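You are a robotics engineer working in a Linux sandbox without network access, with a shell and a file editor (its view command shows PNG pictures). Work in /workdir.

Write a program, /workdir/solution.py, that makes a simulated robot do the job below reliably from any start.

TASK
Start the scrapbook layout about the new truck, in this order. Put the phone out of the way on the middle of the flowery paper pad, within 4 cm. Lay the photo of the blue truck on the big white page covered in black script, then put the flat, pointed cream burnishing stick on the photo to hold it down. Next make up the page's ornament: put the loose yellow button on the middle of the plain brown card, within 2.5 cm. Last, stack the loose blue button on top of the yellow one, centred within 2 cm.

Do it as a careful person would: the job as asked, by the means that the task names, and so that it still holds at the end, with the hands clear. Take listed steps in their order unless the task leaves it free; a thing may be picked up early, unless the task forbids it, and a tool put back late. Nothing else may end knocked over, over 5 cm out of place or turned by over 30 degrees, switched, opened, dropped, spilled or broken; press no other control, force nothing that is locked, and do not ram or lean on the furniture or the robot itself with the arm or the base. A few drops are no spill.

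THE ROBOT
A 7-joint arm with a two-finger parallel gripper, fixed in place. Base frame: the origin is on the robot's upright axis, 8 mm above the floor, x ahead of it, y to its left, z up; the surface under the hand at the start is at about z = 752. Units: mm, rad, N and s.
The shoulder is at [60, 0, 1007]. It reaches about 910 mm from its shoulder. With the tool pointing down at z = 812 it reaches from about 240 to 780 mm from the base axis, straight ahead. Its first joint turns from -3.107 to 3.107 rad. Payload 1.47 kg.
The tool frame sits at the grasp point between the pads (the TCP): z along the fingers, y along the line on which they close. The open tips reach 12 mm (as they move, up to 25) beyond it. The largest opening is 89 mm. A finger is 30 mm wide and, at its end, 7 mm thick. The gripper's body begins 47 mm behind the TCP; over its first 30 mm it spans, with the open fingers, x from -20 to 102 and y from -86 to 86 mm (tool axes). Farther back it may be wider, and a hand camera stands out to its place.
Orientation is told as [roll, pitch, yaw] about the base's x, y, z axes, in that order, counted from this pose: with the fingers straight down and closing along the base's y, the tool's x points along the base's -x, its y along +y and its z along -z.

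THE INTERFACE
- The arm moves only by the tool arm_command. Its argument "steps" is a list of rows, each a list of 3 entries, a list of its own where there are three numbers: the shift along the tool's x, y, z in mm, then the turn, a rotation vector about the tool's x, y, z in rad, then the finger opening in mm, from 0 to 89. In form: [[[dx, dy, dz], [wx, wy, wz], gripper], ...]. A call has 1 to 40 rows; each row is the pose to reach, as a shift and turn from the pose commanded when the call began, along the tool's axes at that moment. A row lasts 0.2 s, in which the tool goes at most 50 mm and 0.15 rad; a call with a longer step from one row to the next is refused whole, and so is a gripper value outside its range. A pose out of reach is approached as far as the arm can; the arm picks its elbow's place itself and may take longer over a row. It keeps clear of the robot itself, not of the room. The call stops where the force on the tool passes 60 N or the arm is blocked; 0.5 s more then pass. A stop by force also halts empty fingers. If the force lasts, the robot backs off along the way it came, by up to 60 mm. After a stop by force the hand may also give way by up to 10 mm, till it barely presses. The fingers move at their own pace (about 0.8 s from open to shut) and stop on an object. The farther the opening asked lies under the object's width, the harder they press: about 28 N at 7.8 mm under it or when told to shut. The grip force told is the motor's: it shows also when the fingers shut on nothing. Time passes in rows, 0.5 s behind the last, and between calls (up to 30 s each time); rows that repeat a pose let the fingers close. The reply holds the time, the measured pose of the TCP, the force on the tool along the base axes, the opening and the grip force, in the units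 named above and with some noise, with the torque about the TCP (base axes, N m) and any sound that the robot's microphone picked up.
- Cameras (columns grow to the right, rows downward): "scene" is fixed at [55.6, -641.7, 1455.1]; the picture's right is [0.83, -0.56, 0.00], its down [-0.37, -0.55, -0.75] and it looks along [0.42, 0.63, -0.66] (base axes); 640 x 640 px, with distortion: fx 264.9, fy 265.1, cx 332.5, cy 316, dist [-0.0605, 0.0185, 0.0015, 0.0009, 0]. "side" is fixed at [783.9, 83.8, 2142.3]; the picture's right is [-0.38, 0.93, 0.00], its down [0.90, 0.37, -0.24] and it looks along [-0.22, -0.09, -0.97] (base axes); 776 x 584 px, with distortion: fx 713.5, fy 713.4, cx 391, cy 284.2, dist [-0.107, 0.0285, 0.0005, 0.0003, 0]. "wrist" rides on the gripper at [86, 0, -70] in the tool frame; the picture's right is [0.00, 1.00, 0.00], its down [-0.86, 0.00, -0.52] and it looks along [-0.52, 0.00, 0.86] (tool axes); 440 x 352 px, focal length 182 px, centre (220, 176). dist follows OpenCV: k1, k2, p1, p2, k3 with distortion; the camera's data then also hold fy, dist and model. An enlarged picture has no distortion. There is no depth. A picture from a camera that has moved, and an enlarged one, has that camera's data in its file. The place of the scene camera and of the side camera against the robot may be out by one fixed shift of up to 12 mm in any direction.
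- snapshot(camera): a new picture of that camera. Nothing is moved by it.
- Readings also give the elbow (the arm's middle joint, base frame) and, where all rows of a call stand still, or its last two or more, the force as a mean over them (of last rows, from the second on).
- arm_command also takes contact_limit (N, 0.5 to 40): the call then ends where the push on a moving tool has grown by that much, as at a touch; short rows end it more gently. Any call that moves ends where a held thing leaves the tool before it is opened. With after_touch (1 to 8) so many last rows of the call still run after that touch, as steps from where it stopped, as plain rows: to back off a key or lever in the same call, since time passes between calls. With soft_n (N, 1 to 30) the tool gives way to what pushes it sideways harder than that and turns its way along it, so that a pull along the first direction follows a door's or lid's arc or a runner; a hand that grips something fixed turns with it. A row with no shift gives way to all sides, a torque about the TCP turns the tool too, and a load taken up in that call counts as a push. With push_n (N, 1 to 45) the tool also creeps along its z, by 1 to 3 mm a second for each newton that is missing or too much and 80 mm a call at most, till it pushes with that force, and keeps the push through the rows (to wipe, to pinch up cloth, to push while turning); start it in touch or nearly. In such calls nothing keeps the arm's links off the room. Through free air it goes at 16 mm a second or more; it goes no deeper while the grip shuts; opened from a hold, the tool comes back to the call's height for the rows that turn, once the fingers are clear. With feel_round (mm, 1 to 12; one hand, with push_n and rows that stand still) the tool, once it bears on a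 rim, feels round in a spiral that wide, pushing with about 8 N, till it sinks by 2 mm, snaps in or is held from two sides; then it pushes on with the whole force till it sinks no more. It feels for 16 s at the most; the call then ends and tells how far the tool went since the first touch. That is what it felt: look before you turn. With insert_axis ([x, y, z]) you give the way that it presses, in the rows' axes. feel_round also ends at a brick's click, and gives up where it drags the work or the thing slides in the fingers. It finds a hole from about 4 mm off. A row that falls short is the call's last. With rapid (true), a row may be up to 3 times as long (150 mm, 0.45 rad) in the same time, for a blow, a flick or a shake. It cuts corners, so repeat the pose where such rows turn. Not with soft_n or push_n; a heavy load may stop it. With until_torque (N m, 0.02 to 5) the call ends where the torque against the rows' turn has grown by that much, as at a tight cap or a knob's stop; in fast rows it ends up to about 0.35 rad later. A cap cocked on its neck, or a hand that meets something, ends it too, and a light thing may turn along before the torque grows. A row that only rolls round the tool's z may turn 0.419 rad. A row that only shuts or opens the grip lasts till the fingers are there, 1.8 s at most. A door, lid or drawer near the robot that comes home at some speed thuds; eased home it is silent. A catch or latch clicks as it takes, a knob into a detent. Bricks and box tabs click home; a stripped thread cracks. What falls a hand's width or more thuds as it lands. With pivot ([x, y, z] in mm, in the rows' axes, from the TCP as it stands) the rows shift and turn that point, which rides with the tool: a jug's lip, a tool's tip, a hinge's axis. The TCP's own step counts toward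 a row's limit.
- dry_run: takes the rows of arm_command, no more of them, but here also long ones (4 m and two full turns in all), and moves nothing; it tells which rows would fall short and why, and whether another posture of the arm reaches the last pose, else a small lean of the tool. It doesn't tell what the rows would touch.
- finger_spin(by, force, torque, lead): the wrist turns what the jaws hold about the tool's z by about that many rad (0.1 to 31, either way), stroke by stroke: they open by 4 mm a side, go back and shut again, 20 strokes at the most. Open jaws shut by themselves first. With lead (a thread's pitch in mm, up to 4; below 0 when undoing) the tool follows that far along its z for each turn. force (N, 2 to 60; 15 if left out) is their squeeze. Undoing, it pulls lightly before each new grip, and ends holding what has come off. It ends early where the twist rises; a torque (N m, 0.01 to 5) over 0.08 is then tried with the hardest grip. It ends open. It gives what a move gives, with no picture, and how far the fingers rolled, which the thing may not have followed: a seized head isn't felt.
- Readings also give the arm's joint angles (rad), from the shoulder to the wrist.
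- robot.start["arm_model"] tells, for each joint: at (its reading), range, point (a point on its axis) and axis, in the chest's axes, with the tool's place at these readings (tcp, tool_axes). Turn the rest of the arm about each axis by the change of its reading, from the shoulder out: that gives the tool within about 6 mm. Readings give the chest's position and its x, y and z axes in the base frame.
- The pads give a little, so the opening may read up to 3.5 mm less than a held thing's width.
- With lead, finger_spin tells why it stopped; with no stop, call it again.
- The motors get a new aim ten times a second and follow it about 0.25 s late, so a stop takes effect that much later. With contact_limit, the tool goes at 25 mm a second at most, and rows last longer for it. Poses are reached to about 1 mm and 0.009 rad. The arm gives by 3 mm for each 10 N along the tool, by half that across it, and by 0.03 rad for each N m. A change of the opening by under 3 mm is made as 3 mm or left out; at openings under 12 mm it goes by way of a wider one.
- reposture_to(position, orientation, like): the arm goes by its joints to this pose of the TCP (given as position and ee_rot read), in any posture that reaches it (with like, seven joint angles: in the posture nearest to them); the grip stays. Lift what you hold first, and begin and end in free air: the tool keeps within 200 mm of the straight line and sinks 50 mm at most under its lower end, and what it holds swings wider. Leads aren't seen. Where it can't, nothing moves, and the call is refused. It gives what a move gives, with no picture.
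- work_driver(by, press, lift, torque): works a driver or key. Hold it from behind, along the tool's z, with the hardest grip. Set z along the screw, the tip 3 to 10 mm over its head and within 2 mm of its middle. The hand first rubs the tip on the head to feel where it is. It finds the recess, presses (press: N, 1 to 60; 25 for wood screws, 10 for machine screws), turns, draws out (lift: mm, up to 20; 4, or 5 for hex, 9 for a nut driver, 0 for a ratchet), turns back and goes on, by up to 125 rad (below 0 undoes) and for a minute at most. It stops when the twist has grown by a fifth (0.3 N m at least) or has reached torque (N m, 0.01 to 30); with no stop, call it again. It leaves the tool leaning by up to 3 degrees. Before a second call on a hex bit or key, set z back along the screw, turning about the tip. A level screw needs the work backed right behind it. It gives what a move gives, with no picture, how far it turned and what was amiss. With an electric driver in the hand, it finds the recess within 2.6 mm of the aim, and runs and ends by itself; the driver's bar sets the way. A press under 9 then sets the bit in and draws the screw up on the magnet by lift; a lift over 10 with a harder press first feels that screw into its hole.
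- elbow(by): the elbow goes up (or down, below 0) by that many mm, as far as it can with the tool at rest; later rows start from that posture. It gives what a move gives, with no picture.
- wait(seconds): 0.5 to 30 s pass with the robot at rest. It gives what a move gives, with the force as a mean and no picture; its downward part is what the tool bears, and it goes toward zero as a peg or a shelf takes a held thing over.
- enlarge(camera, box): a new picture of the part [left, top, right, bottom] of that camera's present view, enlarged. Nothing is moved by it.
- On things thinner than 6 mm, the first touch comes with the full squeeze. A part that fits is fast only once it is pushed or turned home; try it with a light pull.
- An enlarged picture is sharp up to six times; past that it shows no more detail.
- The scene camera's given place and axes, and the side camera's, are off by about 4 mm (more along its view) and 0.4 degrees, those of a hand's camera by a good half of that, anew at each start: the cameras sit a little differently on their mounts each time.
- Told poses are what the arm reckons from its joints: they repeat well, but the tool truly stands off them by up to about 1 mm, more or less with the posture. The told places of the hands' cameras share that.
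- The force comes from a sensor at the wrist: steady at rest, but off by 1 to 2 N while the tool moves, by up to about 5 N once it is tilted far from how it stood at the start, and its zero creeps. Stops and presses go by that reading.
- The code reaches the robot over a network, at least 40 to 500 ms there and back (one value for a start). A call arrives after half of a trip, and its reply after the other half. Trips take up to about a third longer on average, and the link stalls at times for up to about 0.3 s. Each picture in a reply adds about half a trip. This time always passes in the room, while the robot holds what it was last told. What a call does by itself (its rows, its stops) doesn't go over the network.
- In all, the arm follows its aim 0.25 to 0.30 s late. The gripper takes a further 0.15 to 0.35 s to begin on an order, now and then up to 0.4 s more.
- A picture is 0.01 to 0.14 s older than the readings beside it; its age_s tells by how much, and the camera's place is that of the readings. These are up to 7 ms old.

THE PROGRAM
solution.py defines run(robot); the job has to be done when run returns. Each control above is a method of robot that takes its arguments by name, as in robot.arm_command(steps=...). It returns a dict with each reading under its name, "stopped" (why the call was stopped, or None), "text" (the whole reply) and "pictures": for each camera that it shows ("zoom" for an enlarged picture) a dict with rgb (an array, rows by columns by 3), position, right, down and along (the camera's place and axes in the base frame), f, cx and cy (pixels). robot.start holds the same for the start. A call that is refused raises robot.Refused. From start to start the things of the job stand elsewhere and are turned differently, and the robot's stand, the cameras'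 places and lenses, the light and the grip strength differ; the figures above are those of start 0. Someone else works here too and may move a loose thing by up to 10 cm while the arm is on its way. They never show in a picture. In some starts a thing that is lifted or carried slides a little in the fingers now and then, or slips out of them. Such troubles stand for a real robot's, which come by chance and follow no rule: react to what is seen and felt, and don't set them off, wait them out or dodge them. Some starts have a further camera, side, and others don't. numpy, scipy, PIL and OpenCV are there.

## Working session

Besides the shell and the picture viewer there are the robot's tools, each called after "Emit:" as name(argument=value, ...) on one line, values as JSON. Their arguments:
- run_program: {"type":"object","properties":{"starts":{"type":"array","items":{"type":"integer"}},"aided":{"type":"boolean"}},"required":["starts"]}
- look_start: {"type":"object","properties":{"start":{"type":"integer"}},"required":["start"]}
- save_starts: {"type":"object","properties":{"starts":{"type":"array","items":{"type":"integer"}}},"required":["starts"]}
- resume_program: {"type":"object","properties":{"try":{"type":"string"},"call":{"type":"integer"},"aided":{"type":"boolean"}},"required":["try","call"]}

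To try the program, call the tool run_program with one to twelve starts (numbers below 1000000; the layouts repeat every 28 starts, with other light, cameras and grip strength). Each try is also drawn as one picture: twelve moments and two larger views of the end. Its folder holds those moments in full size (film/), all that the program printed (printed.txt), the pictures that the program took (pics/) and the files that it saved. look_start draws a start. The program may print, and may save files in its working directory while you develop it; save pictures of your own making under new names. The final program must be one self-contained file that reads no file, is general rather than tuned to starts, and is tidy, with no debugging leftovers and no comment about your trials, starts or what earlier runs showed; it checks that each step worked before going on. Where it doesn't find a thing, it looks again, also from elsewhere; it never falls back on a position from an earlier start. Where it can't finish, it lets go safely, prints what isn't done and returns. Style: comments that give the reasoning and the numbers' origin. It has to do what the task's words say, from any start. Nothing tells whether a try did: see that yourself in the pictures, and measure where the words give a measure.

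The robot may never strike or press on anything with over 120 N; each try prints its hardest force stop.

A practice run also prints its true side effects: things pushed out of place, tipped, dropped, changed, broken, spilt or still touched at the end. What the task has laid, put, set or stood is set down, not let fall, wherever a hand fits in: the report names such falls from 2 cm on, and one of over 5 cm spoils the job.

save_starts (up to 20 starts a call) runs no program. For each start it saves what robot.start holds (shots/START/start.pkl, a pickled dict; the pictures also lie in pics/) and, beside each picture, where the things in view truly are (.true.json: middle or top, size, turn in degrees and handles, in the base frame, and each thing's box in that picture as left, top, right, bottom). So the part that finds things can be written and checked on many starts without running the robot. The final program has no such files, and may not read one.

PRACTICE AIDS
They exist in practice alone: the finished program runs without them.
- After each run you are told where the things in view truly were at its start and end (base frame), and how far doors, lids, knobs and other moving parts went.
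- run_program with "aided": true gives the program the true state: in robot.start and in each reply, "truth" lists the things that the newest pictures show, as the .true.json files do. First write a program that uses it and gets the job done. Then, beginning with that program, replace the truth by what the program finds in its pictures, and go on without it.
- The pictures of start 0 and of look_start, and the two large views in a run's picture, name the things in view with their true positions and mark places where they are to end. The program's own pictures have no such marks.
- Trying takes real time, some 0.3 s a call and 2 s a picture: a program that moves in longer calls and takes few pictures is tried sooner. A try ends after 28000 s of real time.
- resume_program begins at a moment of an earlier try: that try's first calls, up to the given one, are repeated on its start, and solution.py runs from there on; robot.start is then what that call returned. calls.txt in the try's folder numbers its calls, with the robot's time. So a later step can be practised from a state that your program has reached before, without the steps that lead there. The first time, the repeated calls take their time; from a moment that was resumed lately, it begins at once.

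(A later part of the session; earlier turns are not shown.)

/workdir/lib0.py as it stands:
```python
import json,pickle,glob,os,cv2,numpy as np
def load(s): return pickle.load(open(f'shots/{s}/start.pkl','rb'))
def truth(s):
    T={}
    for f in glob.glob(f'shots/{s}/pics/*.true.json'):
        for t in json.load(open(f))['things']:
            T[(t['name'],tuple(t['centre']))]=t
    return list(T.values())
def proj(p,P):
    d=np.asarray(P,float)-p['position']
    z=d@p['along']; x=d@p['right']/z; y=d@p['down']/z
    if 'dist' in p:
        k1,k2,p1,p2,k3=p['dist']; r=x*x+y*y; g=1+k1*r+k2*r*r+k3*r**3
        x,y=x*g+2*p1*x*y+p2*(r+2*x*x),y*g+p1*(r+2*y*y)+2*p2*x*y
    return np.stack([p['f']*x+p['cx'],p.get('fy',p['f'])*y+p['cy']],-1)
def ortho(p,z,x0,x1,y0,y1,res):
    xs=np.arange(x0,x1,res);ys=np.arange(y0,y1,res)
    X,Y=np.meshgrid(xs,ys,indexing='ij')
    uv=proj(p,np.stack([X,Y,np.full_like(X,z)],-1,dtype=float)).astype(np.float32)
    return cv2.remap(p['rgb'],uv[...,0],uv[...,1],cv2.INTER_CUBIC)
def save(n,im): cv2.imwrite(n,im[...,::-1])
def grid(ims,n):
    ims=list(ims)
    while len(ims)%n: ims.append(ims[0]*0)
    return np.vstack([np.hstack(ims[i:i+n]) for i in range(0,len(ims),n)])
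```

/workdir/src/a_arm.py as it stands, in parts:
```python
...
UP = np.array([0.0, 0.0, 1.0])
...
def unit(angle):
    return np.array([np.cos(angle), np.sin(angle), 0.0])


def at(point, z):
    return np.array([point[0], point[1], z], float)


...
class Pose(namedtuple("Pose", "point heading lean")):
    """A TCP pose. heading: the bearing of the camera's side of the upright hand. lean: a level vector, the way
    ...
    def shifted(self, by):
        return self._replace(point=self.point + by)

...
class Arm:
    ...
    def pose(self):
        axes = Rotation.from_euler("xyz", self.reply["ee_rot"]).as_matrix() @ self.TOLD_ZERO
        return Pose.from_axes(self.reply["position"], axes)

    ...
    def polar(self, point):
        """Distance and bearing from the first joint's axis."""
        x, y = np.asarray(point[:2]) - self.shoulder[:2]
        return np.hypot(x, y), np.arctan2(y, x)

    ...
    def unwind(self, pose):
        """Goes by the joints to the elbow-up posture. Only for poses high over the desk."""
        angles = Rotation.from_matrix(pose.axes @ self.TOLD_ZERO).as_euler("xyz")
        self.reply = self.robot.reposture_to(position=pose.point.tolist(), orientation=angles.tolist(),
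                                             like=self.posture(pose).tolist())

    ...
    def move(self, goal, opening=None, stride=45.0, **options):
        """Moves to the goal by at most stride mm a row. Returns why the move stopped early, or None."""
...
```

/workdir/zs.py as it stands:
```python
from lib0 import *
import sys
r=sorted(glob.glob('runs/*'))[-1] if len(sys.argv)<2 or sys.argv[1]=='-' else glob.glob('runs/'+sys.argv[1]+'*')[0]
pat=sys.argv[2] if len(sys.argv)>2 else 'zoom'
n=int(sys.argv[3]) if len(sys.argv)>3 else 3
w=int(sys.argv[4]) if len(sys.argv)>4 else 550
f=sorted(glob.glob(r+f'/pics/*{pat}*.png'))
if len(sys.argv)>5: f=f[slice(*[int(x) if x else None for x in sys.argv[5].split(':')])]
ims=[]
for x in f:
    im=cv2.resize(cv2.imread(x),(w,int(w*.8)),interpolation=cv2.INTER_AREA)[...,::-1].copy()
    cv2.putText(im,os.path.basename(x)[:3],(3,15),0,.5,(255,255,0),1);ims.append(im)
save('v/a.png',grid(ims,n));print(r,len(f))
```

View /workdir/v/a.png

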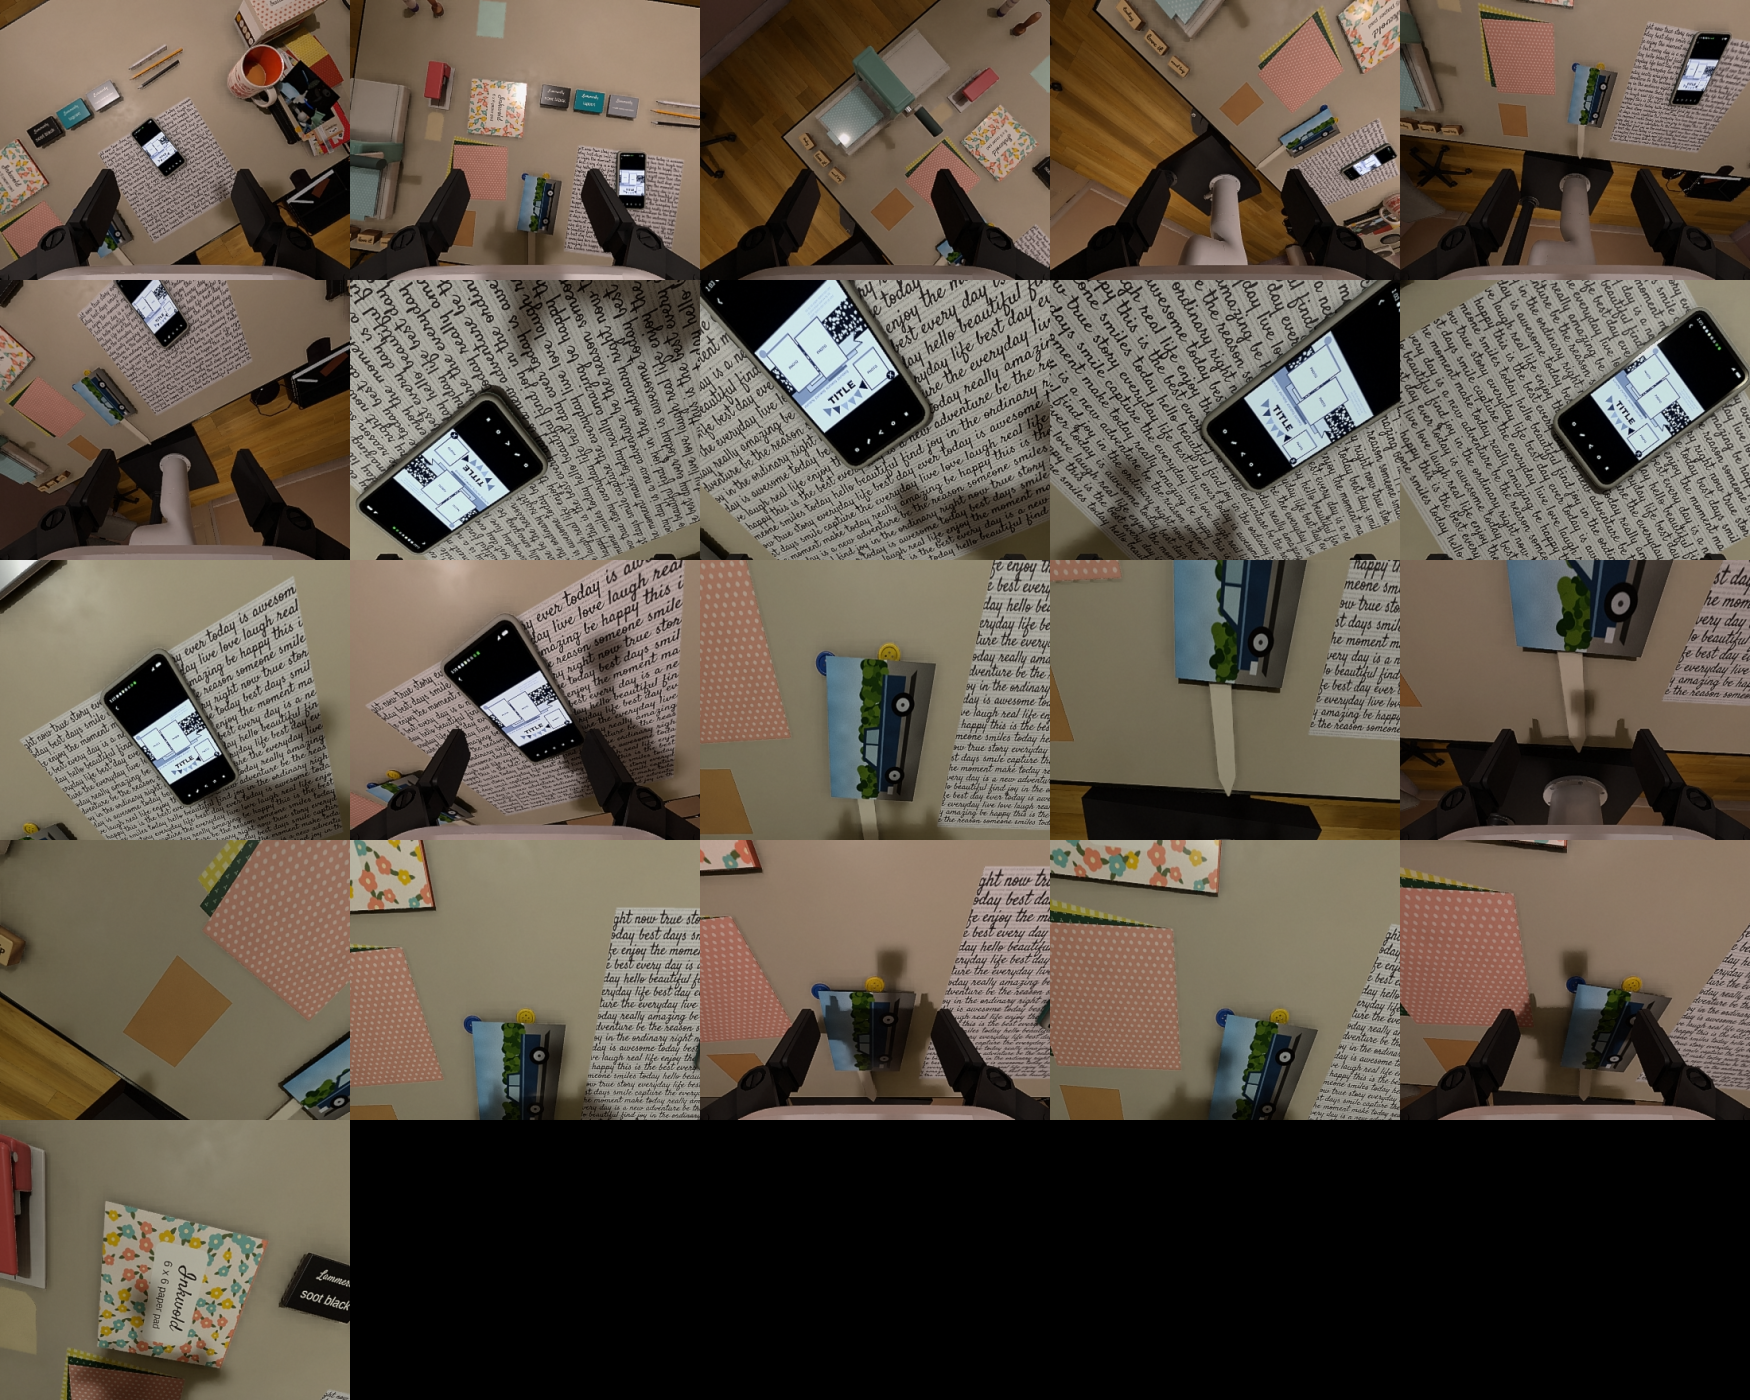

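```bash
cd /workdir; cat src/a_arm.py > solution.py; cat >> solution.py <<'E'
def run(robot):
    a=Arm(robot)
    t=[t for t in robot.start['truth'] if t['name']=='phone'][0]; c=np.array(t['centre']); y=np.radians(t['yaw'])
    a.move(a.pose._replace(point=at(a.pose.point,1080)))
    b=a.polar(c)[1]
    a.unwind(Pose(at(c,1050),b,0*UP))
    seen={}
    for h in (y,y+np.pi):
        p=Pose(c+40*unit(h)+60*UP,h,-.25*unit(h))
        a.move(p.shifted(100*UP)); a.move(p)
        for box in ([60,30,380,286],[110,100,220,188],[220,100,330,188]):
            o=robot.enlarge(camera='wrist',box=box)
            for k in o['truth']:
                if 'key' in k['name']: seen[k['name']]=k
        a.move(p.shifted(100*UP))
    a.move(Pose(c+100*UP-30*unit(y+1.57),y+1.57,.54*unit(y+1.57)));o=robot.enlarge(camera='wrist',box=[90,30,350,238])
    print(t)
    for k in seen.values():
        d=np.array(k['centre'])-c; print(k['name'],d@unit(y),d@unit(y+np.pi/2),d[2],k)
E
python3 -c "
import pickle
d=pickle.load(open('runs/008_start8/data.pkl','rb'))
print([t for t in d['T'] if 'key' in t['name']])"
```

```text
[]
```

Emit:
run_program(starts=[8], aided=true)

```text
start 8: the program ran to its end; ended at 29 s after 16 calls; force stops 0; side effects: none; picture: runs/009_start8/film.png
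truly, at the start (base frame, mm): phone middle [545.0, -184.0, 766.0], turned -77.0 degrees; paper pad middle [651.0, 228.0, 763.0], turned -171.0 degrees; truck photo middle [417.0, 50.0, 771.0], its own corners [[337.0, 94.0, 771.0], [345.0, -7.0, 771.0], [497.0, 5.0, 771.0], [489.0, 106.0, 771.0]], 100% lying open; script scrapbook page middle [470.0, -188.0, 760.0], its own corners [[302.0, -52.0, 760.0], [335.0, -356.0, 760.0], [638.0, -323.0, 760.0], [606.0, -20.0, 760.0]], 100% lying open; paper burnisher middle [283.0, 38.0, 763.0], turned 14.0 degrees; button middle [496.0, 48.0, 762.0], turned -41.0 degrees; kraft card middle [296.0, 249.0, 760.0], its own corners [[240.0, 278.0, 760.0], [252.0, 203.0, 760.0], [352.0, 219.0, 760.0], [341.0, 294.0, 760.0]], 100% lying open; button middle [481.0, 106.0, 762.0], turned 156.0 degrees; teal ink pad lid middle [730.0, -15.0, 771.0], turned -84.0 degrees; teal ink pad middle [730.0, -15.0, 766.0], turned -84.0 degrees; stamp cleaning pad lid middle [739.0, -109.0, 771.0], turned -84.0 degrees; black ink pad lid middle [720.0, 80.0, 771.0], turned -84.0 degrees; stamp cleaning pad middle [739.0, -109.0, 766.0], turned -84.0 degrees; black ink pad middle [720.0, 80.0, 766.0], turned -84.0 degrees; pink dotted paper middle [462.0, 234.0, 761.0], its own corners [[371.0, 293.0, 761.0], [402.0, 144.0, 761.0], [552.0, 175.0, 761.0], [521.0, 324.0, 761.0]], 100% lying open; green sprig paper middle [467.0, 242.0, 760.0], its own corners [[382.0, 309.0, 760.0], [400.0, 158.0, 760.0], [551.0, 176.0, 760.0], [533.0, 327.0, 760.0]], 100% lying open
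truly, at the end (base frame, mm): phone middle [545.0, -184.0, 766.0], turned -77.0 degrees; paper pad middle [651.0, 228.0, 763.0], turned -171.0 degrees; truck photo middle [417.0, 50.0, 771.0], its own corners [[337.0, 94.0, 771.0], [345.0, -7.0, 771.0], [497.0, 5.0, 771.0], [489.0, 106.0, 771.0]], 100% lying open; script scrapbook page middle [470.0, -188.0, 760.0], its own corners [[302.0, -52.0, 760.0], [335.0, -356.0, 760.0], [638.0, -323.0, 760.0], [606.0, -20.0, 760.0]], 100% lying open; paper burnisher middle [283.0, 38.0, 763.0], turned 14.0 degrees; button middle [496.0, 48.0, 762.0], turned -41.0 degrees; kraft card middle [296.0, 249.0, 760.0], its own corners [[240.0, 278.0, 760.0], [252.0, 203.0, 760.0], [352.0, 219.0, 760.0], [341.0, 294.0, 760.0]], 100% lying open; button middle [481.0, 106.0, 762.0], turned 156.0 degrees; volume down key middle [563.0, -138.0, 767.0], slid to -0.0 (shut 0.0, open 1.0); phone side key middle [583.0, -217.0, 767.0], slid to -0.0 (shut 0.0, open 1.0); journaling pen middle [728.0, -271.0, 764.0], turned -81.0 degrees; stamp cleaning pad lid middle [739.0, -109.0, 771.0], turned -84.0 degrees; stamp cleaning pad middle [739.0, -109.0, 766.0], turned -84.0 degrees; pencil middle [758.0, -278.0, 763.0], turned -85.0 degrees; teal ink pad lid middle [730.0, -15.0, 771.0], turned -84.0 degrees; teal ink pad middle [730.0, -15.0, 766.0], turned -84.0 degrees
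truly, parts that move: phone side key slides from 0 (shut) to 1 (open) mm: -0 at the start, -0 to -0 on the way, -0 at the end; volume down key slides from 0 (shut) to 1 (open) mm: -0 at the start, -0 to -0 on the way, -0 at the end; volume up key slides from 0 (shut) to 1 (open) mm: -0 at the start, -0 to -0 on the way, -0 at the end
{'name': 'phone', 'centre': [545.0, -184.0, 766.0], 'size': [81.0, 164.0, 11.0], 'yaw': -77.0, 'tilt': 0, 'foot_top_z': [760.0, 771.0]}
phone side key 40.70235220297963 29.6026776684914 1.0 {'name': 'phone side key', 'centre': [583.0, -217.0, 767.0], 'handles': [[583.0, -219.0, 767.0]], 'moves': 'slides', 'axis': [-0.22, 0.98, 0.0], 'now': -0.0, 'shut_open': [0.0, 1.0]}
volume down key -40.771904001931254 27.886409665952016 1.0 {'name': 'volume down key', 'centre': [563.0, -138.0, 767.0], 'handles': [[563.0, -137.0, 767.0]], 'moves': 'slides', 'axis': [0.22, -0.98, 0.0], 'now': -0.0, 'shut_open': [0.0, 1.0]}
volume up key -40.320748381128986 43.17681380076214 1.0 {'name': 'volume up key', 'centre': [578.0, -135.0, 767.0], 'handles': [[577.0, -133.0, 767.0]], 'moves': 'slides', 'axis': [0.22, -0.98, 0.0], 'now': -0.0, 'shut_open': [0.0, 1.0]}
```

```bash
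cd /workdir; python3 zs.py - zoom 3 580
```

```text
runs/009_start8 7
```

View /workdir/v/a.png

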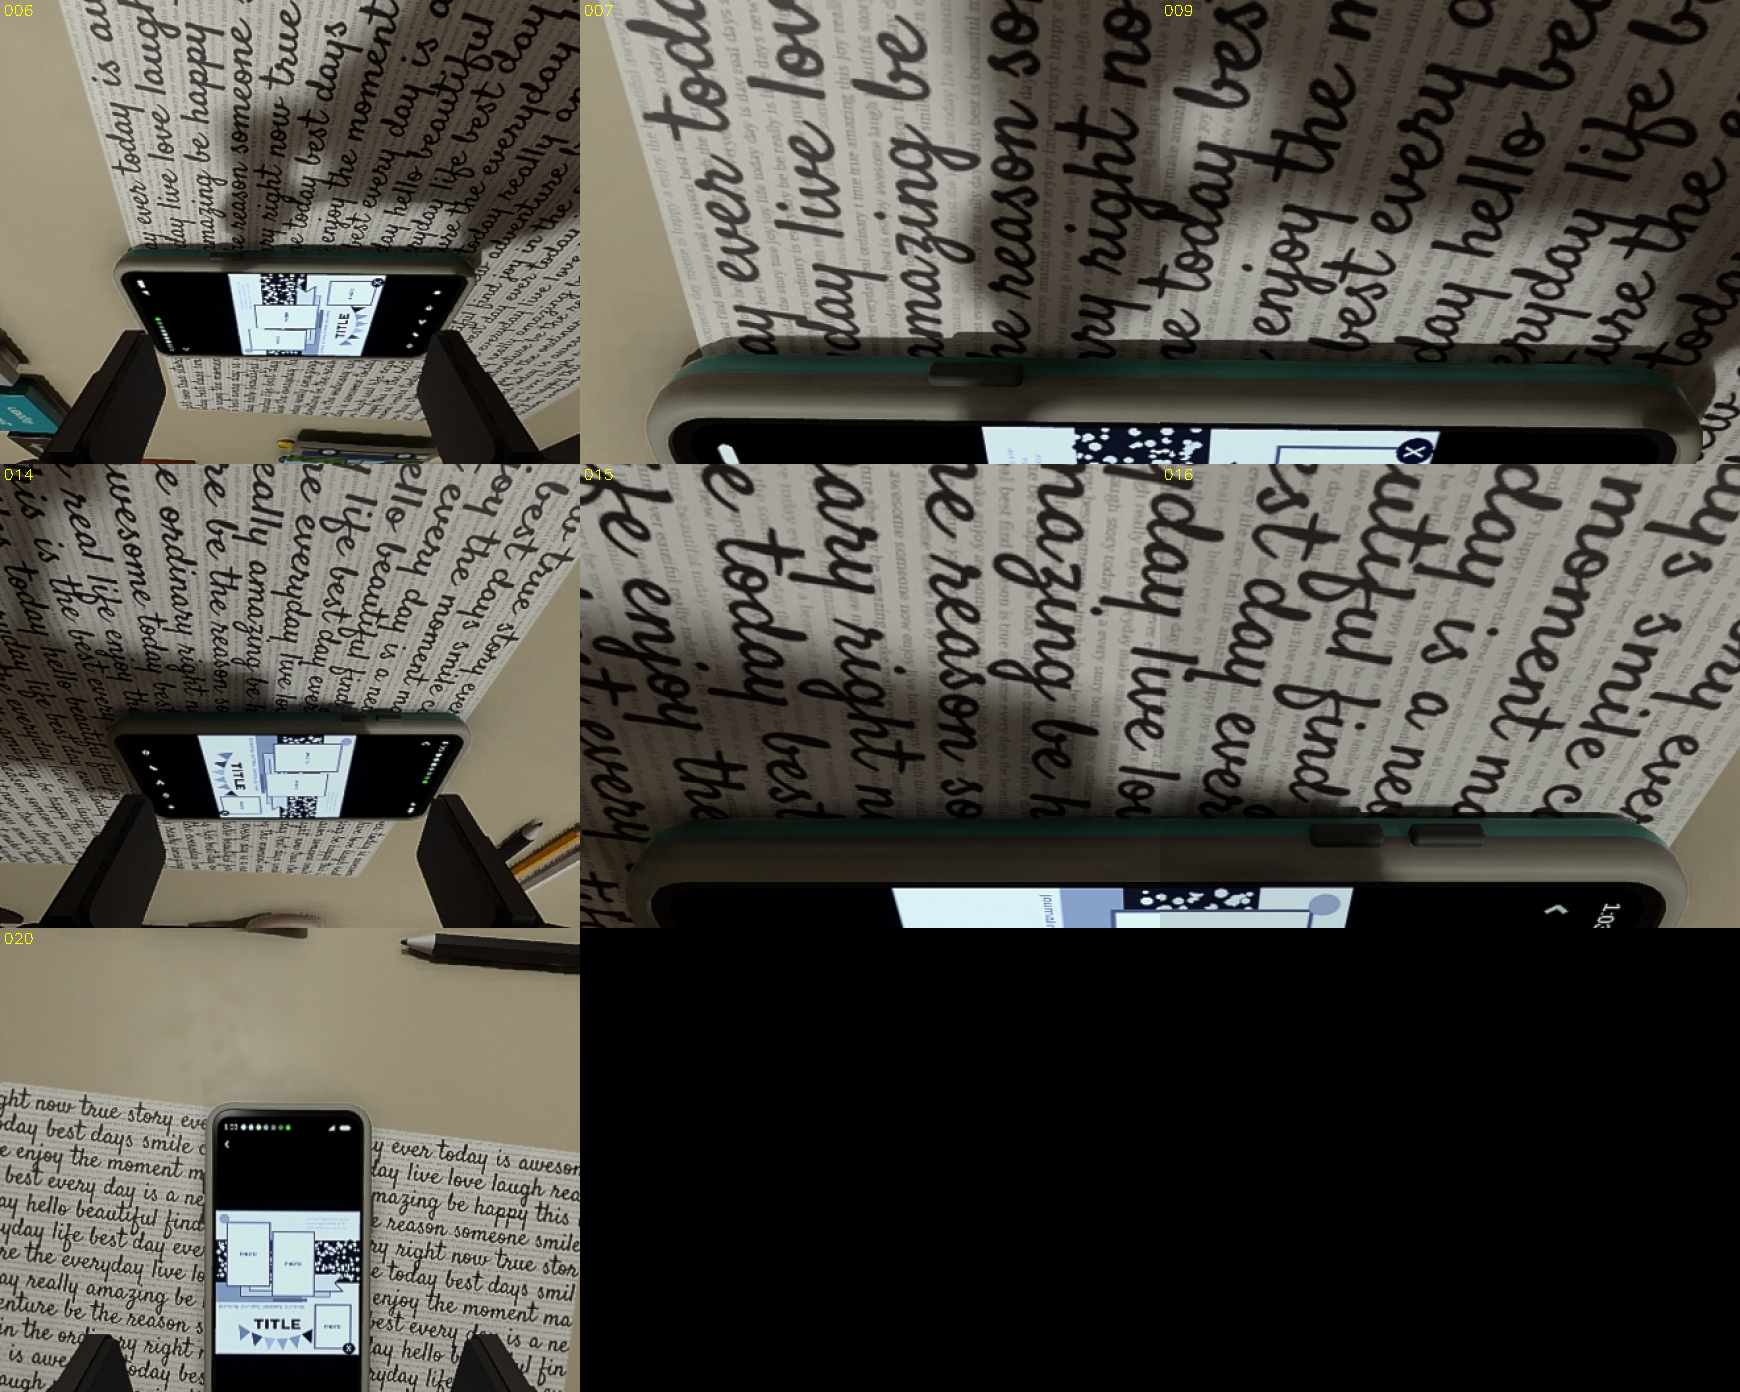

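```bash
cd /workdir; cp collect.py solution.py; mkdir -p data; cp runs/008_start8/data.pkl data/s8.pkl
```

```text
(no output)
```

Emit:
run_program(starts=[0,1,3,7,14,16,19,21,25,26,4,23], aided=true)

```text
start 0: the program ran to its end; ended at 84 s after 47 calls; force stops 0; side effects: none; picture: runs/010_start0/film.png
truly, at the start (base frame, mm): phone middle [425.0, -150.0, 757.0], turned 176.0 degrees; paper pad middle [753.0, 227.0, 755.0], turned 84.0 degrees; truck photo middle [440.0, 104.0, 763.0], its own corners [[367.0, 159.0, 762.0], [361.0, 58.0, 762.0], [513.0, 49.0, 762.0], [519.0, 150.0, 762.0]], 100% lying open; script scrapbook page middle [461.0, -139.0, 752.0], its own corners [[313.0, 19.0, 752.0], [304.0, -286.0, 752.0], [608.0, -296.0, 752.0], [618.0, 9.0, 752.0]], 100% lying open; paper burnisher middle [282.0, -4.0, 754.0], turned -107.0 degrees; button middle [684.0, 42.0, 753.0], turned 18.0 degrees; kraft card middle [348.0, 318.0, 752.0], its own corners [[297.0, 355.0, 752.0], [298.0, 279.0, 752.0], [400.0, 280.0, 752.0], [398.0, 356.0, 752.0]], 100% lying open; button middle [491.0, 174.0, 753.0], turned 8.0 degrees; pink dotted paper middle [510.0, 280.0, 753.0], its own corners [[429.0, 351.0, 753.0], [439.0, 199.0, 752.0], [591.0, 210.0, 753.0], [581.0, 362.0, 753.0]], 100% lying open; green sprig paper middle [516.0, 288.0, 752.0], its own corners [[442.0, 366.0, 752.0], [439.0, 214.0, 752.0], [591.0, 211.0, 752.0], [594.0, 363.0, 752.0]], 100% lying open; yellow check paper middle [523.0, 296.0, 752.0], its own corners [[455.0, 380.0, 752.0], [439.0, 228.0, 752.0], [590.0, 212.0, 752.0], [606.0, 364.0, 752.0]], 100% lying open; embossing crank middle [544.0, 470.0, 875.0], turned to 0.0 degrees (shut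 0.0, open 1440.0); black ink pad lid middle [745.0, 93.0, 763.0], turned -92.0 degrees; blank gift tag middle [627.0, 422.0, 752.0], its own corners [[657.0, 444.0, 752.0], [588.0, 446.0, 752.0], [587.0, 401.0, 752.0], [655.0, 399.0, 752.0]], 100% lying open; black ink pad middle [745.0, 93.0, 757.0], turned -92.0 degrees; paper pad's cover middle [755.0, 227.0, 758.0], turned to -0.0 degrees (shut 0.0, open 180.0)
truly, at the end (base frame, mm): phone middle [425.0, -150.0, 757.0], turned 176.0 degrees; paper pad middle [753.0, 227.0, 755.0], turned 84.0 degrees; truck photo middle [440.0, 104.0, 763.0], its own corners [[367.0, 159.0, 762.0], [361.0, 58.0, 762.0], [513.0, 49.0, 762.0], [519.0, 150.0, 762.0]], 100% lying open; script scrapbook page middle [461.0, -139.0, 752.0], its own corners [[313.0, 19.0, 752.0], [304.0, -286.0, 752.0], [608.0, -296.0, 752.0], [618.0, 9.0, 752.0]], 100% lying open; paper burnisher middle [282.0, -4.0, 754.0], turned -107.0 degrees; button middle [684.0, 42.0, 753.0], turned 18.0 degrees; kraft card middle [348.0, 318.0, 752.0], its own corners [[297.0, 355.0, 752.0], [298.0, 279.0, 752.0], [400.0, 280.0, 752.0], [398.0, 356.0, 752.0]], 100% lying open; button middle [491.0, 174.0, 753.0], turned 8.0 degrees; paper pad's cover middle [755.0, 227.0, 758.0], turned to -0.0 degrees (shut 0.0, open 180.0); black ink pad lid middle [745.0, 93.0, 763.0], turned -92.0 degrees; black ink pad middle [745.0, 93.0, 757.0], turned -92.0 degrees; punch lever middle [745.0, 413.0, 788.0], turned to -0.0 degrees (shut 0.0, open 12.0); tag punch middle [737.0, 413.0, 766.0], turned -92.0 degrees; teal ink pad lid middle [742.0, -2.0, 763.0], turned -92.0 degrees; teal ink pad middle [742.0, -2.0, 757.0], turned -92.0 degrees; mint card middle [948.0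, 295.0, 752.0], its own corners [[896.0, 333.0, 752.0], [898.0, 256.0, 752.0], [999.0, 258.0, 752.0], [998.0, 334.0, 752.0]], 100% lying open
truly, parts that move: embossing crank turns from 0 (shut) to 1440 (open) degrees: 0 at the start, 0 to 0 on the way, 0 at the end; paper pad's cover turns from 0 (shut) to 180 (open) degrees: -0 at the start, -0 to -0 on the way, -0 at the end; embossing folder's lid turns from 0 (shut) to 110 (open) degrees: -0 at the start, -0 to -0 on the way, -0 at the end; embossing folder slides from 0 (shut) to 200 (open) mm: 0 at the start, 0 to 0 on the way, 0 at the end; volume down key slides from 0 (shut) to 1 (open) mm: -0 at the start, -0 to -0 on the way, -0 at the end; volume up key slides from 0 (shut) to 1 (open) mm: -0 at the start, -0 to -0 on the way, -0 at the end; phone side key slides from 0 (shut) to 1 (open) mm: -0 at the start, -0 to -0 on the way, -0 at the end; punch lever turns from 0 (shut) to 12 (open) degrees: -0 at the start, -0 to -0 on the way, -0 at the end
[0.183, 0.944, 0.333, 0.744, -0.274, 1.391, 0.086]

start 1: the program ran to its end; ended at 77 s after 47 calls; force stops 0; side effects: none; picture: runs/010_start1/film.png
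truly, at the start (base frame, mm): phone middle [426.0, -293.0, 767.0], turned 162.0 degrees; paper pad middle [730.0, 305.0, 764.0], turned 89.0 degrees; truck photo middle [484.0, 137.0, 773.0], its own corners [[405.0, 183.0, 772.0], [411.0, 82.0, 772.0], [563.0, 91.0, 772.0], [557.0, 192.0, 772.0]], 100% lying open; script scrapbook page middle [533.0, -101.0, 761.0], its own corners [[368.0, 37.0, 761.0], [394.0, -266.0, 761.0], [697.0, -240.0, 761.0], [671.0, 63.0, 761.0]], 100% lying open; paper burnisher middle [365.0, 183.0, 764.0], turned 148.0 degrees; button middle [619.0, 101.0, 763.0], turned 101.0 degrees; kraft card middle [368.0, 338.0, 761.0], its own corners [[313.0, 370.0, 761.0], [323.0, 294.0, 761.0], [423.0, 307.0, 761.0], [413.0, 383.0, 761.0]], 100% lying open; button middle [677.0, 126.0, 763.0], turned 49.0 degrees; coffee mug middle [642.0, -395.0, 808.0], turned -89.0 degrees; cream paper strip middle [531.0, -466.0, 774.0], its own corners [[455.0, -461.0, 774.0], [455.0, -477.0, 774.0], [608.0, -472.0, 774.0], [607.0, -455.0, 774.0]], 100% lying open; yellow honeycomb tag middle [476.0, -475.0, 775.0], its own corners [[472.0, -458.0, 774.0], [467.0, -492.0, 775.0], [484.0, -492.0, 775.0], [481.0, -458.0, 774.0]], 100% lying open; floral die cut middle [450.0, -485.0, 775.0], its own corners [[441.0, -464.0, 775.0], [439.0, -506.0, 775.0], [458.0, -507.0, 775.0], [460.0, -465.0, 775.0]], 100% lying open; narrow paper strip middle [439.0, -483.0, 774.0], its own corners [[390.0, -474.0, 773.0], [389.0, -483.0, 772.0], [489.0, -492.0, 774.0], [489.0, -484.0, 774.0]], 100% lying open; orange paper strip middle [474.0, -503.0, 775.0], its own corners [[427.0, -498.0, 776.0], [427.0, -509.0, 776.0], [522.0, -507.0, 775.0], [522.0, -496.0, 775.0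]], 100% lying open; long white offcut middle [310.0, -435.0, 760.0], its own corners [[295.0, -357.0, 760.0], [316.0, -514.0, 760.0], [325.0, -512.0, 760.0], [304.0, -356.0, 760.0]], 100% lying open; journaling pen middle [789.0, -190.0, 765.0], turned -82.0 degrees
truly, at the end (base frame, mm): phone middle [426.0, -293.0, 767.0], turned 162.0 degrees; paper pad middle [730.0, 305.0, 764.0], turned 89.0 degrees; truck photo middle [484.0, 137.0, 773.0], its own corners [[405.0, 183.0, 772.0], [411.0, 82.0, 772.0], [563.0, 91.0, 772.0], [557.0, 192.0, 772.0]], 100% lying open; script scrapbook page middle [533.0, -101.0, 761.0], its own corners [[368.0, 37.0, 761.0], [394.0, -266.0, 761.0], [697.0, -240.0, 761.0], [671.0, 63.0, 761.0]], 100% lying open; paper burnisher middle [365.0, 183.0, 764.0], turned 148.0 degrees; button middle [619.0, 101.0, 763.0], turned 101.0 degrees; kraft card middle [368.0, 338.0, 761.0], its own corners [[313.0, 370.0, 761.0], [323.0, 294.0, 761.0], [423.0, 307.0, 761.0], [413.0, 383.0, 761.0]], 100% lying open; button middle [677.0, 126.0, 763.0], turned 49.0 degrees; paper pad's cover middle [732.0, 305.0, 767.0], turned to -0.0 degrees (shut 0.0, open 180.0); teal dotted pad sheet middle [731.0, 305.0, 765.0], its own corners [[805.0, 227.0, 765.0], [808.0, 379.0, 765.0], [657.0, 383.0, 766.0], [654.0, 231.0, 766.0]], 100% lying open; black ink pad lid middle [788.0, 161.0, 773.0], turned -85.0 degrees; black ink pad middle [788.0, 161.0, 767.0], turned -85.0 degrees; punch lever middle [751.0, 479.0, 798.0], turned to -0.0 degrees (shut 0.0, open 12.0); yellow check paper middle [544.0, 337.0, 761.0], its own corners [[467.0, 413.0, 761.0], [468.0, 260.0, 761.0], [620.0, 262.0, 761.0], [619.0, 414.0, 761.0]], 100% lying open; green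 sprig paper middle [538.0, 329.0, 762.0], its own corners [[455.0, 397.0, 762.0], [470.0, 246.0, 762.0], [621.0, 260.0, 762.0], [607.0, 412.0, 762.0]], 100% lying open; pink dotted paper middle [533.0, 320.0, 762.0], its own corners [[444.0, 381.0, 762.0], [472.0, 232.0, 762.0], [622.0, 259.0, 762.0], [594.0, 409.0, 762.0]], 100% lying open
truly, parts that move: paper pad's cover turns from 0 (shut) to 180 (open) degrees: -0 at the start, -0 to -0 on the way, -0 at the end; embossing crank turns from 0 (shut) to 1440 (open) degrees: 0 at the start, 0 to 0 on the way, 0 at the end; embossing folder's lid turns from 0 (shut) to 110 (open) degrees: -0 at the start, -0 to -0 on the way, -0 at the end; embossing folder slides from 0 (shut) to 200 (open) mm: 0 at the start, 0 to 0 on the way, 0 at the end; volume down key slides from 0 (shut) to 1 (open) mm: -0 at the start, -0 to -0 on the way, -0 at the end; volume up key slides from 0 (shut) to 1 (open) mm: -0 at the start, -0 to -0 on the way, -0 at the end; punch lever turns from 0 (shut) to 12 (open) degrees: -0 at the start, -0 to -0 on the way, -0 at the end
[0.183, 0.735, 0.401, 1.138, -0.304, 1.122, 0.147]

start 3: the program ran to its end; ended at 62 s after 47 calls; force stops 0; side effects: none; picture: runs/010_start3/film.png
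truly, at the start (base frame, mm): phone middle [590.0, -215.0, 774.0], turned -98.0 degrees; paper pad middle [771.0, 231.0, 772.0], turned -94.0 degrees; truck photo middle [503.0, 75.0, 780.0], its own corners [[432.0, 133.0, 779.0], [422.0, 32.0, 779.0], [574.0, 17.0, 779.0], [584.0, 118.0, 779.0]], 100% lying open; script scrapbook page middle [514.0, -168.0, 769.0], its own corners [[373.0, -6.0, 769.0], [352.0, -310.0, 769.0], [656.0, -330.0, 769.0], [677.0, -26.0, 769.0]], 100% lying open; paper burnisher middle [431.0, 156.0, 771.0], turned -2.0 degrees; button middle [670.0, 33.0, 770.0], turned -94.0 degrees; kraft card middle [419.0, 292.0, 769.0], its own corners [[369.0, 331.0, 769.0], [367.0, 255.0, 769.0], [469.0, 253.0, 769.0], [470.0, 329.0, 769.0]], 100% lying open; button middle [665.0, 103.0, 770.0], turned -94.0 degrees; yellow honeycomb tag middle [402.0, -528.0, 782.0], its own corners [[400.0, -511.0, 781.0], [391.0, -544.0, 783.0], [407.0, -547.0, 783.0], [409.0, -512.0, 781.0]], 100% lying open; narrow paper strip middle [364.0, -531.0, 781.0], its own corners [[317.0, -515.0, 780.0], [315.0, -523.0, 780.0], [411.0, -548.0, 781.0], [413.0, -540.0, 781.0]], 100% lying open; floral die cut middle [374.0, -535.0, 782.0], its own corners [[369.0, -512.0, 782.0], [360.0, -553.0, 782.0], [379.0, -557.0, 782.0], [388.0, -516.0, 783.0]], 100% lying open; coffee mug middle [578.0, -475.0, 815.0], turned -98.0 degrees; cream paper strip middle [457.0, -528.0, 781.0], its own corners [[383.0, -511.0, 781.0], [381.0, -528.0, 781.0], [532.0, -545.0, 781.0], [534.0, -529.0, 781.0]], 100% lying open; long white offcut middle [243.0, -463.0, 767.0], its own corners [[240.0, -384.0, 767.0], [238.0, -542.0, 767.0], [247.0, -542.0, 767.0], [249.0, -384.0, 767.0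]], 100% lying open; sage flowered scrap middle [327.0, -541.0, 780.0], its own corners [[312.0, -522.0, 779.0], [307.0, -554.0, 779.0], [343.0, -559.0, 781.0], [347.0, -528.0, 780.0]], 100% lying open; orange paper strip middle [395.0, -555.0, 783.0], its own corners [[349.0, -543.0, 783.0], [348.0, -554.0, 783.0], [442.0, -568.0, 782.0], [443.0, -557.0, 782.0]], 100% lying open
truly, at the end (base frame, mm): phone middle [590.0, -215.0, 774.0], turned -98.0 degrees; paper pad middle [771.0, 231.0, 772.0], turned -94.0 degrees; truck photo middle [503.0, 75.0, 780.0], its own corners [[432.0, 133.0, 779.0], [422.0, 32.0, 779.0], [574.0, 17.0, 779.0], [584.0, 118.0, 779.0]], 100% lying open; script scrapbook page middle [514.0, -168.0, 769.0], its own corners [[373.0, -6.0, 769.0], [352.0, -310.0, 769.0], [656.0, -330.0, 769.0], [677.0, -26.0, 769.0]], 100% lying open; paper burnisher middle [431.0, 156.0, 771.0], turned -2.0 degrees; button middle [670.0, 33.0, 770.0], turned -94.0 degrees; kraft card middle [419.0, 292.0, 769.0], its own corners [[369.0, 331.0, 769.0], [367.0, 255.0, 769.0], [469.0, 253.0, 769.0], [470.0, 329.0, 769.0]], 100% lying open; button middle [665.0, 103.0, 770.0], turned -94.0 degrees; paper pad's cover middle [769.0, 231.0, 775.0], turned to -0.0 degrees (shut 0.0, open 180.0); punch lever middle [818.0, 373.0, 805.0], turned to -0.0 degrees (shut 0.0, open 12.0); yellow check paper middle [592.0, 264.0, 769.0], its own corners [[528.0, 350.0, 769.0], [506.0, 200.0, 769.0], [657.0, 178.0, 769.0], [678.0, 328.0, 769.0]], 100% lying open; green sprig paper middle [586.0, 256.0, 769.0], its own corners [[514.0, 337.0, 769.0], [505.0, 185.0, 769.0], [657.0, 176.0, 769.0], [666.0, 328.0, 769.0]], 100% lying open; pink dotted paper middle [579.0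, 249.0, 770.0], its own corners [[500.0, 323.0, 770.0], [505.0, 170.0, 769.0], [657.0, 175.0, 770.0], [653.0, 327.0, 770.0]], 100% lying open; black ink pad lid middle [807.0, 52.0, 780.0], turned -94.0 degrees; tag punch middle [811.0, 373.0, 783.0], turned -94.0 degrees; embossing crank middle [620.0, 437.0, 892.0], turned to 0.0 degrees (shut 0.0, open 1440.0)
truly, parts that move: embossing crank turns from 0 (shut) to 1440 (open) degrees: 0 at the start, 0 to 0 on the way, 0 at the end; paper pad's cover turns from 0 (shut) to 180 (open) degrees: -0 at the start, -0 to -0 on the way, -0 at the end; embossing folder's lid turns from 0 (shut) to 110 (open) degrees: -0 at the start, -0 to -0 on the way, -0 at the end; embossing folder slides from 0 (shut) to 200 (open) mm: 0 at the start, 0 to 0 on the way, 0 at the end; volume down key slides from 0 (shut) to 1 (open) mm: -0 at the start, -0 to -0 on the way, -0 at the end; volume up key slides from 0 (shut) to 1 (open) mm: -0 at the start, -0 to -0 on the way, -0 at the end; phone side key slides from 0 (shut) to 1 (open) mm: -0 at the start, -0 to -0 on the way, -0 at the end; punch lever turns from 0 (shut) to 12 (open) degrees: -0 at the start, -0 to -0 on the way, -0 at the end
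[0.208, 0.77, 0.194, 1.014, -0.152, 1.171, 0.065]

start 7: the program ran to its end; ended at 78 s after 47 calls; force stops 0; side effects: none; picture: runs/010_start7/film.png
truly, at the start (base frame, mm): phone middle [624.0, 88.0, 764.0], turned 157.0 degrees; paper pad middle [565.0, 641.0, 762.0], turned -143.0 degrees; truck photo middle [385.0, 308.0, 770.0], its own corners [[294.0, 298.0, 769.0], [359.0, 220.0, 769.0], [476.0, 317.0, 769.0], [412.0, 395.0, 769.0]], 100% lying open; script scrapbook page middle [566.0, 144.0, 759.0], its own corners [[351.0, 159.0, 759.0], [551.0, -71.0, 759.0], [781.0, 130.0, 759.0], [580.0, 359.0, 759.0]], 100% lying open; paper burnisher middle [292.0, 173.0, 761.0], turned -33.0 degrees; button middle [471.0, 348.0, 760.0], turned -96.0 degrees; kraft card middle [172.0, 401.0, 759.0], its own corners [[109.0, 393.0, 759.0], [162.0, 338.0, 759.0], [235.0, 409.0, 759.0], [183.0, 464.0, 759.0]], 100% lying open; button middle [450.0, 435.0, 760.0], turned -79.0 degrees
truly, at the end (base frame, mm): phone middle [624.0, 88.0, 764.0], turned 157.0 degrees; paper pad middle [565.0, 641.0, 762.0], turned -143.0 degrees; truck photo middle [385.0, 308.0, 770.0], its own corners [[294.0, 298.0, 769.0], [359.0, 220.0, 769.0], [476.0, 317.0, 769.0], [412.0, 395.0, 769.0]], 100% lying open; script scrapbook page middle [566.0, 144.0, 759.0], its own corners [[351.0, 159.0, 759.0], [551.0, -71.0, 759.0], [781.0, 130.0, 759.0], [580.0, 359.0, 759.0]], 100% lying open; paper burnisher middle [292.0, 173.0, 761.0], turned -33.0 degrees; button middle [471.0, 348.0, 760.0], turned -96.0 degrees; kraft card middle [172.0, 401.0, 759.0], its own corners [[109.0, 393.0, 759.0], [162.0, 338.0, 759.0], [235.0, 409.0, 759.0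], [183.0, 464.0, 759.0]], 100% lying open; button middle [450.0, 435.0, 760.0], turned -79.0 degrees; paper pad's cover middle [564.0, 643.0, 764.0], turned to -0.0 degrees (shut 0.0, open 180.0); black ink pad lid middle [616.0, 507.0, 770.0], turned -49.0 degrees; punch lever middle [397.0, 741.0, 795.0], turned to -0.0 degrees (shut 0.0, open 12.0); tag punch middle [392.0, 736.0, 773.0], turned -49.0 degrees; teal ink pad lid middle [678.0, 435.0, 770.0], turned -49.0 degrees; teal ink pad middle [678.0, 435.0, 764.0], turned -49.0 degrees; yellow check paper middle [315.0, 504.0, 759.0], its own corners [[208.0, 520.0, 759.0], [299.0, 398.0, 759.0], [421.0, 489.0, 759.0], [330.0, 611.0, 759.0]], 100% lying open; mint card middle [626.0, 794.0, 759.0], its own corners [[563.0, 786.0, 759.0], [616.0, 731.0, 759.0], [689.0, 801.0, 759.0], [637.0, 856.0, 759.0]], 100% lying open
truly, parts that move: embossing crank turns from 0 (shut) to 1440 (open) degrees: 0 at the start, 0 to 0 on the way, 0 at the end; punch lever turns from 0 (shut) to 12 (open) degrees: -0 at the start, -0 to -0 on the way, -0 at the end; paper pad's cover turns from 0 (shut) to 180 (open) degrees: -0 at the start, -0 to -0 on the way, -0 at the end; phone side key slides from 0 (shut) to 1 (open) mm: -0 at the start, -0 to -0 on the way, -0 at the end; volume down key slides from 0 (shut) to 1 (open) mm: -0 at the start, -0 to -0 on the way, -0 at the end; volume up key slides from 0 (shut) to 1 (open) mm: -0 at the start, -0 to -0 on the way, -0 at the end; embossing folder's lid turns from 0 (shut) to 110 (open) degrees: -0 at the start, -0 to -0 on the way, -0 at the end; embossing folder slides from 0 (shut) to 200 (open) mm: 0 at the start, 0 to 0 on the way, 0 at the end
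[0.567, 0.808, 0.548, 1.178, -0.504, 0.871, 0.243]

start 14: the program ran to its end; ended at 65 s after 47 calls; force stops 0; side effects: none; picture: runs/010_start14/film.png
truly, at the start (base frame, mm): phone middle [522.0, -241.0, 758.0], turned -56.0 degrees; paper pad middle [747.0, 287.0, 756.0], turned -87.0 degrees; truck photo middle [499.0, 100.0, 764.0], its own corners [[422.0, 150.0, 763.0], [424.0, 48.0, 763.0], [576.0, 51.0, 763.0], [574.0, 153.0, 763.0]], 100% lying open; script scrapbook page middle [539.0, -140.0, 753.0], its own corners [[379.0, 5.0, 753.0], [395.0, -299.0, 753.0], [699.0, -284.0, 753.0], [684.0, 20.0, 753.0]], 100% lying open; paper burnisher middle [390.0, 47.0, 755.0], turned 14.0 degrees; button middle [704.0, -49.0, 754.0], turned 1.0 degrees; kraft card middle [390.0, 306.0, 753.0], its own corners [[336.0, 339.0, 753.0], [343.0, 263.0, 753.0], [444.0, 273.0, 753.0], [437.0, 349.0, 753.0]], 100% lying open; button middle [782.0, 178.0, 754.0], turned 83.0 degrees; pink dotted paper middle [554.0, 282.0, 754.0], its own corners [[467.0, 346.0, 754.0], [490.0, 195.0, 753.0], [641.0, 218.0, 754.0], [618.0, 369.0, 754.0]], 100% lying open; green sprig paper middle [560.0, 290.0, 753.0], its own corners [[479.0, 362.0, 753.0], [488.0, 210.0, 753.0], [640.0, 219.0, 753.0], [631.0, 371.0, 753.0]], 100% lying open; yellow check paper middle [565.0, 299.0, 753.0], its own corners [[491.0, 377.0, 753.0], [487.0, 224.0, 753.0], [640.0, 221.0, 753.0], [643.0, 373.0, 753.0]], 100% lying open; road trip stamp middle [332.0, 479.0, 765.0], turned -80.0 degrees; embossing crank middle [572.0, 473.0, 876.0], turned to 0.0 degrees (shut 0.0, open 1440.0)
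truly, at the end (base frame, mm): phone middle [522.0, -241.0, 758.0], turned -56.0 degrees; paper pad middle [747.0, 287.0, 756.0], turned -87.0 degrees; truck photo middle [499.0, 100.0, 764.0], its own corners [[422.0, 150.0, 763.0], [424.0, 48.0, 763.0], [576.0, 51.0, 763.0], [574.0, 153.0, 763.0]], 100% lying open; script scrapbook page middle [539.0, -140.0, 753.0], its own corners [[379.0, 5.0, 753.0], [395.0, -299.0, 753.0], [699.0, -284.0, 753.0], [684.0, 20.0, 753.0]], 100% lying open; paper burnisher middle [390.0, 47.0, 755.0], turned 14.0 degrees; button middle [704.0, -49.0, 754.0], turned 1.0 degrees; kraft card middle [390.0, 306.0, 753.0], its own corners [[336.0, 339.0, 753.0], [343.0, 263.0, 753.0], [444.0, 273.0, 753.0], [437.0, 349.0, 753.0]], 100% lying open; button middle [782.0, 178.0, 754.0], turned 83.0 degrees; paper pad's cover middle [745.0, 287.0, 759.0], turned to -0.0 degrees (shut 0.0, open 180.0); teal dotted pad sheet middle [746.0, 287.0, 756.0], its own corners [[667.0, 359.0, 756.0], [674.0, 207.0, 756.0], [824.0, 214.0, 757.0], [818.0, 366.0, 757.0]], 100% lying open; punch lever middle [777.0, 433.0, 789.0], turned to -0.0 degrees (shut 0.0, open 12.0); yellow check paper middle [565.0, 299.0, 753.0], its own corners [[491.0, 377.0, 753.0], [487.0, 224.0, 753.0], [640.0, 221.0, 753.0], [643.0, 373.0, 753.0]], 100% lying open; green sprig paper middle [560.0, 290.0, 753.0], its own corners [[479.0, 362.0, 753.0], [488.0, 210.0, 753.0], [640.0, 219.0, 753.0], [631.0, 371.0, 753.0]], 100% lying open; pink dotted paper middle [554.0, 282.0, 754.0], its own corners [[467.0, 346.0, 754.0], [490.0, 195.0, 753.0], [641.0, 218.0, 754.0], [618.0, 369.0, 754.0]], 100% lying open; tag punch middle [769.0, 433.0, 767.0], turned -87.0 degrees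; black ink pad lid middle [804.0, 114.0, 764.0], turned -87.0 degrees
truly, parts that move: embossing crank turns from 0 (shut) to 1440 (open) degrees: 0 at the start, 0 to 0 on the way, 0 at the end; paper pad's cover turns from 0 (shut) to 180 (open) degrees: -0 at the start, -0 to -0 on the way, -0 at the end; embossing folder's lid turns from 0 (shut) to 110 (open) degrees: -0 at the start, -0 to -0 on the way, -0 at the end; embossing folder slides from 0 (shut) to 200 (open) mm: 0 at the start, 0 to 0 on the way, 0 at the end; volume up key slides from 0 (shut) to 1 (open) mm: -0 at the start, -0 to -0 on the way, -0 at the end; volume down key slides from 0 (shut) to 1 (open) mm: -0 at the start, -0 to -0 on the way, -0 at the end; phone side key slides from 0 (shut) to 1 (open) mm: -0 at the start, -0 to -0 on the way, -0 at the end; punch lever turns from 0 (shut) to 12 (open) degrees: -0 at the start, -0 to -0 on the way, -0 at the end
[0.211, 0.763, 0.316, 1.091, -0.25, 1.121, 0.12]

start 16: the program ran to its end; ended at 66 s after 47 calls; force stops 0; side effects: none; picture: runs/010_start16/film.png
truly, at the start (base frame, mm): phone middle [492.0, 178.0, 760.0], turned 4.0 degrees; paper pad middle [435.0, 717.0, 757.0], turned -143.0 degrees; truck photo middle [371.0, 365.0, 765.0], its own corners [[283.0, 339.0, 764.0], [360.0, 274.0, 764.0], [459.0, 390.0, 764.0], [381.0, 456.0, 764.0]], 100% lying open; script scrapbook page middle [577.0, 236.0, 754.0], its own corners [[363.0, 212.0, 754.0], [602.0, 22.0, 754.0], [791.0, 260.0, 754.0], [553.0, 450.0, 754.0]], 100% lying open; paper burnisher middle [223.0, 324.0, 757.0], turned 35.0 degrees; button middle [584.0, 501.0, 755.0], turned 70.0 degrees; kraft card middle [144.0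, 418.0, 754.0], its own corners [[84.0, 400.0, 754.0], [146.0, 355.0, 754.0], [205.0, 437.0, 754.0], [143.0, 482.0, 754.0]], 100% lying open; button middle [463.0, 547.0, 755.0], turned 41.0 degrees
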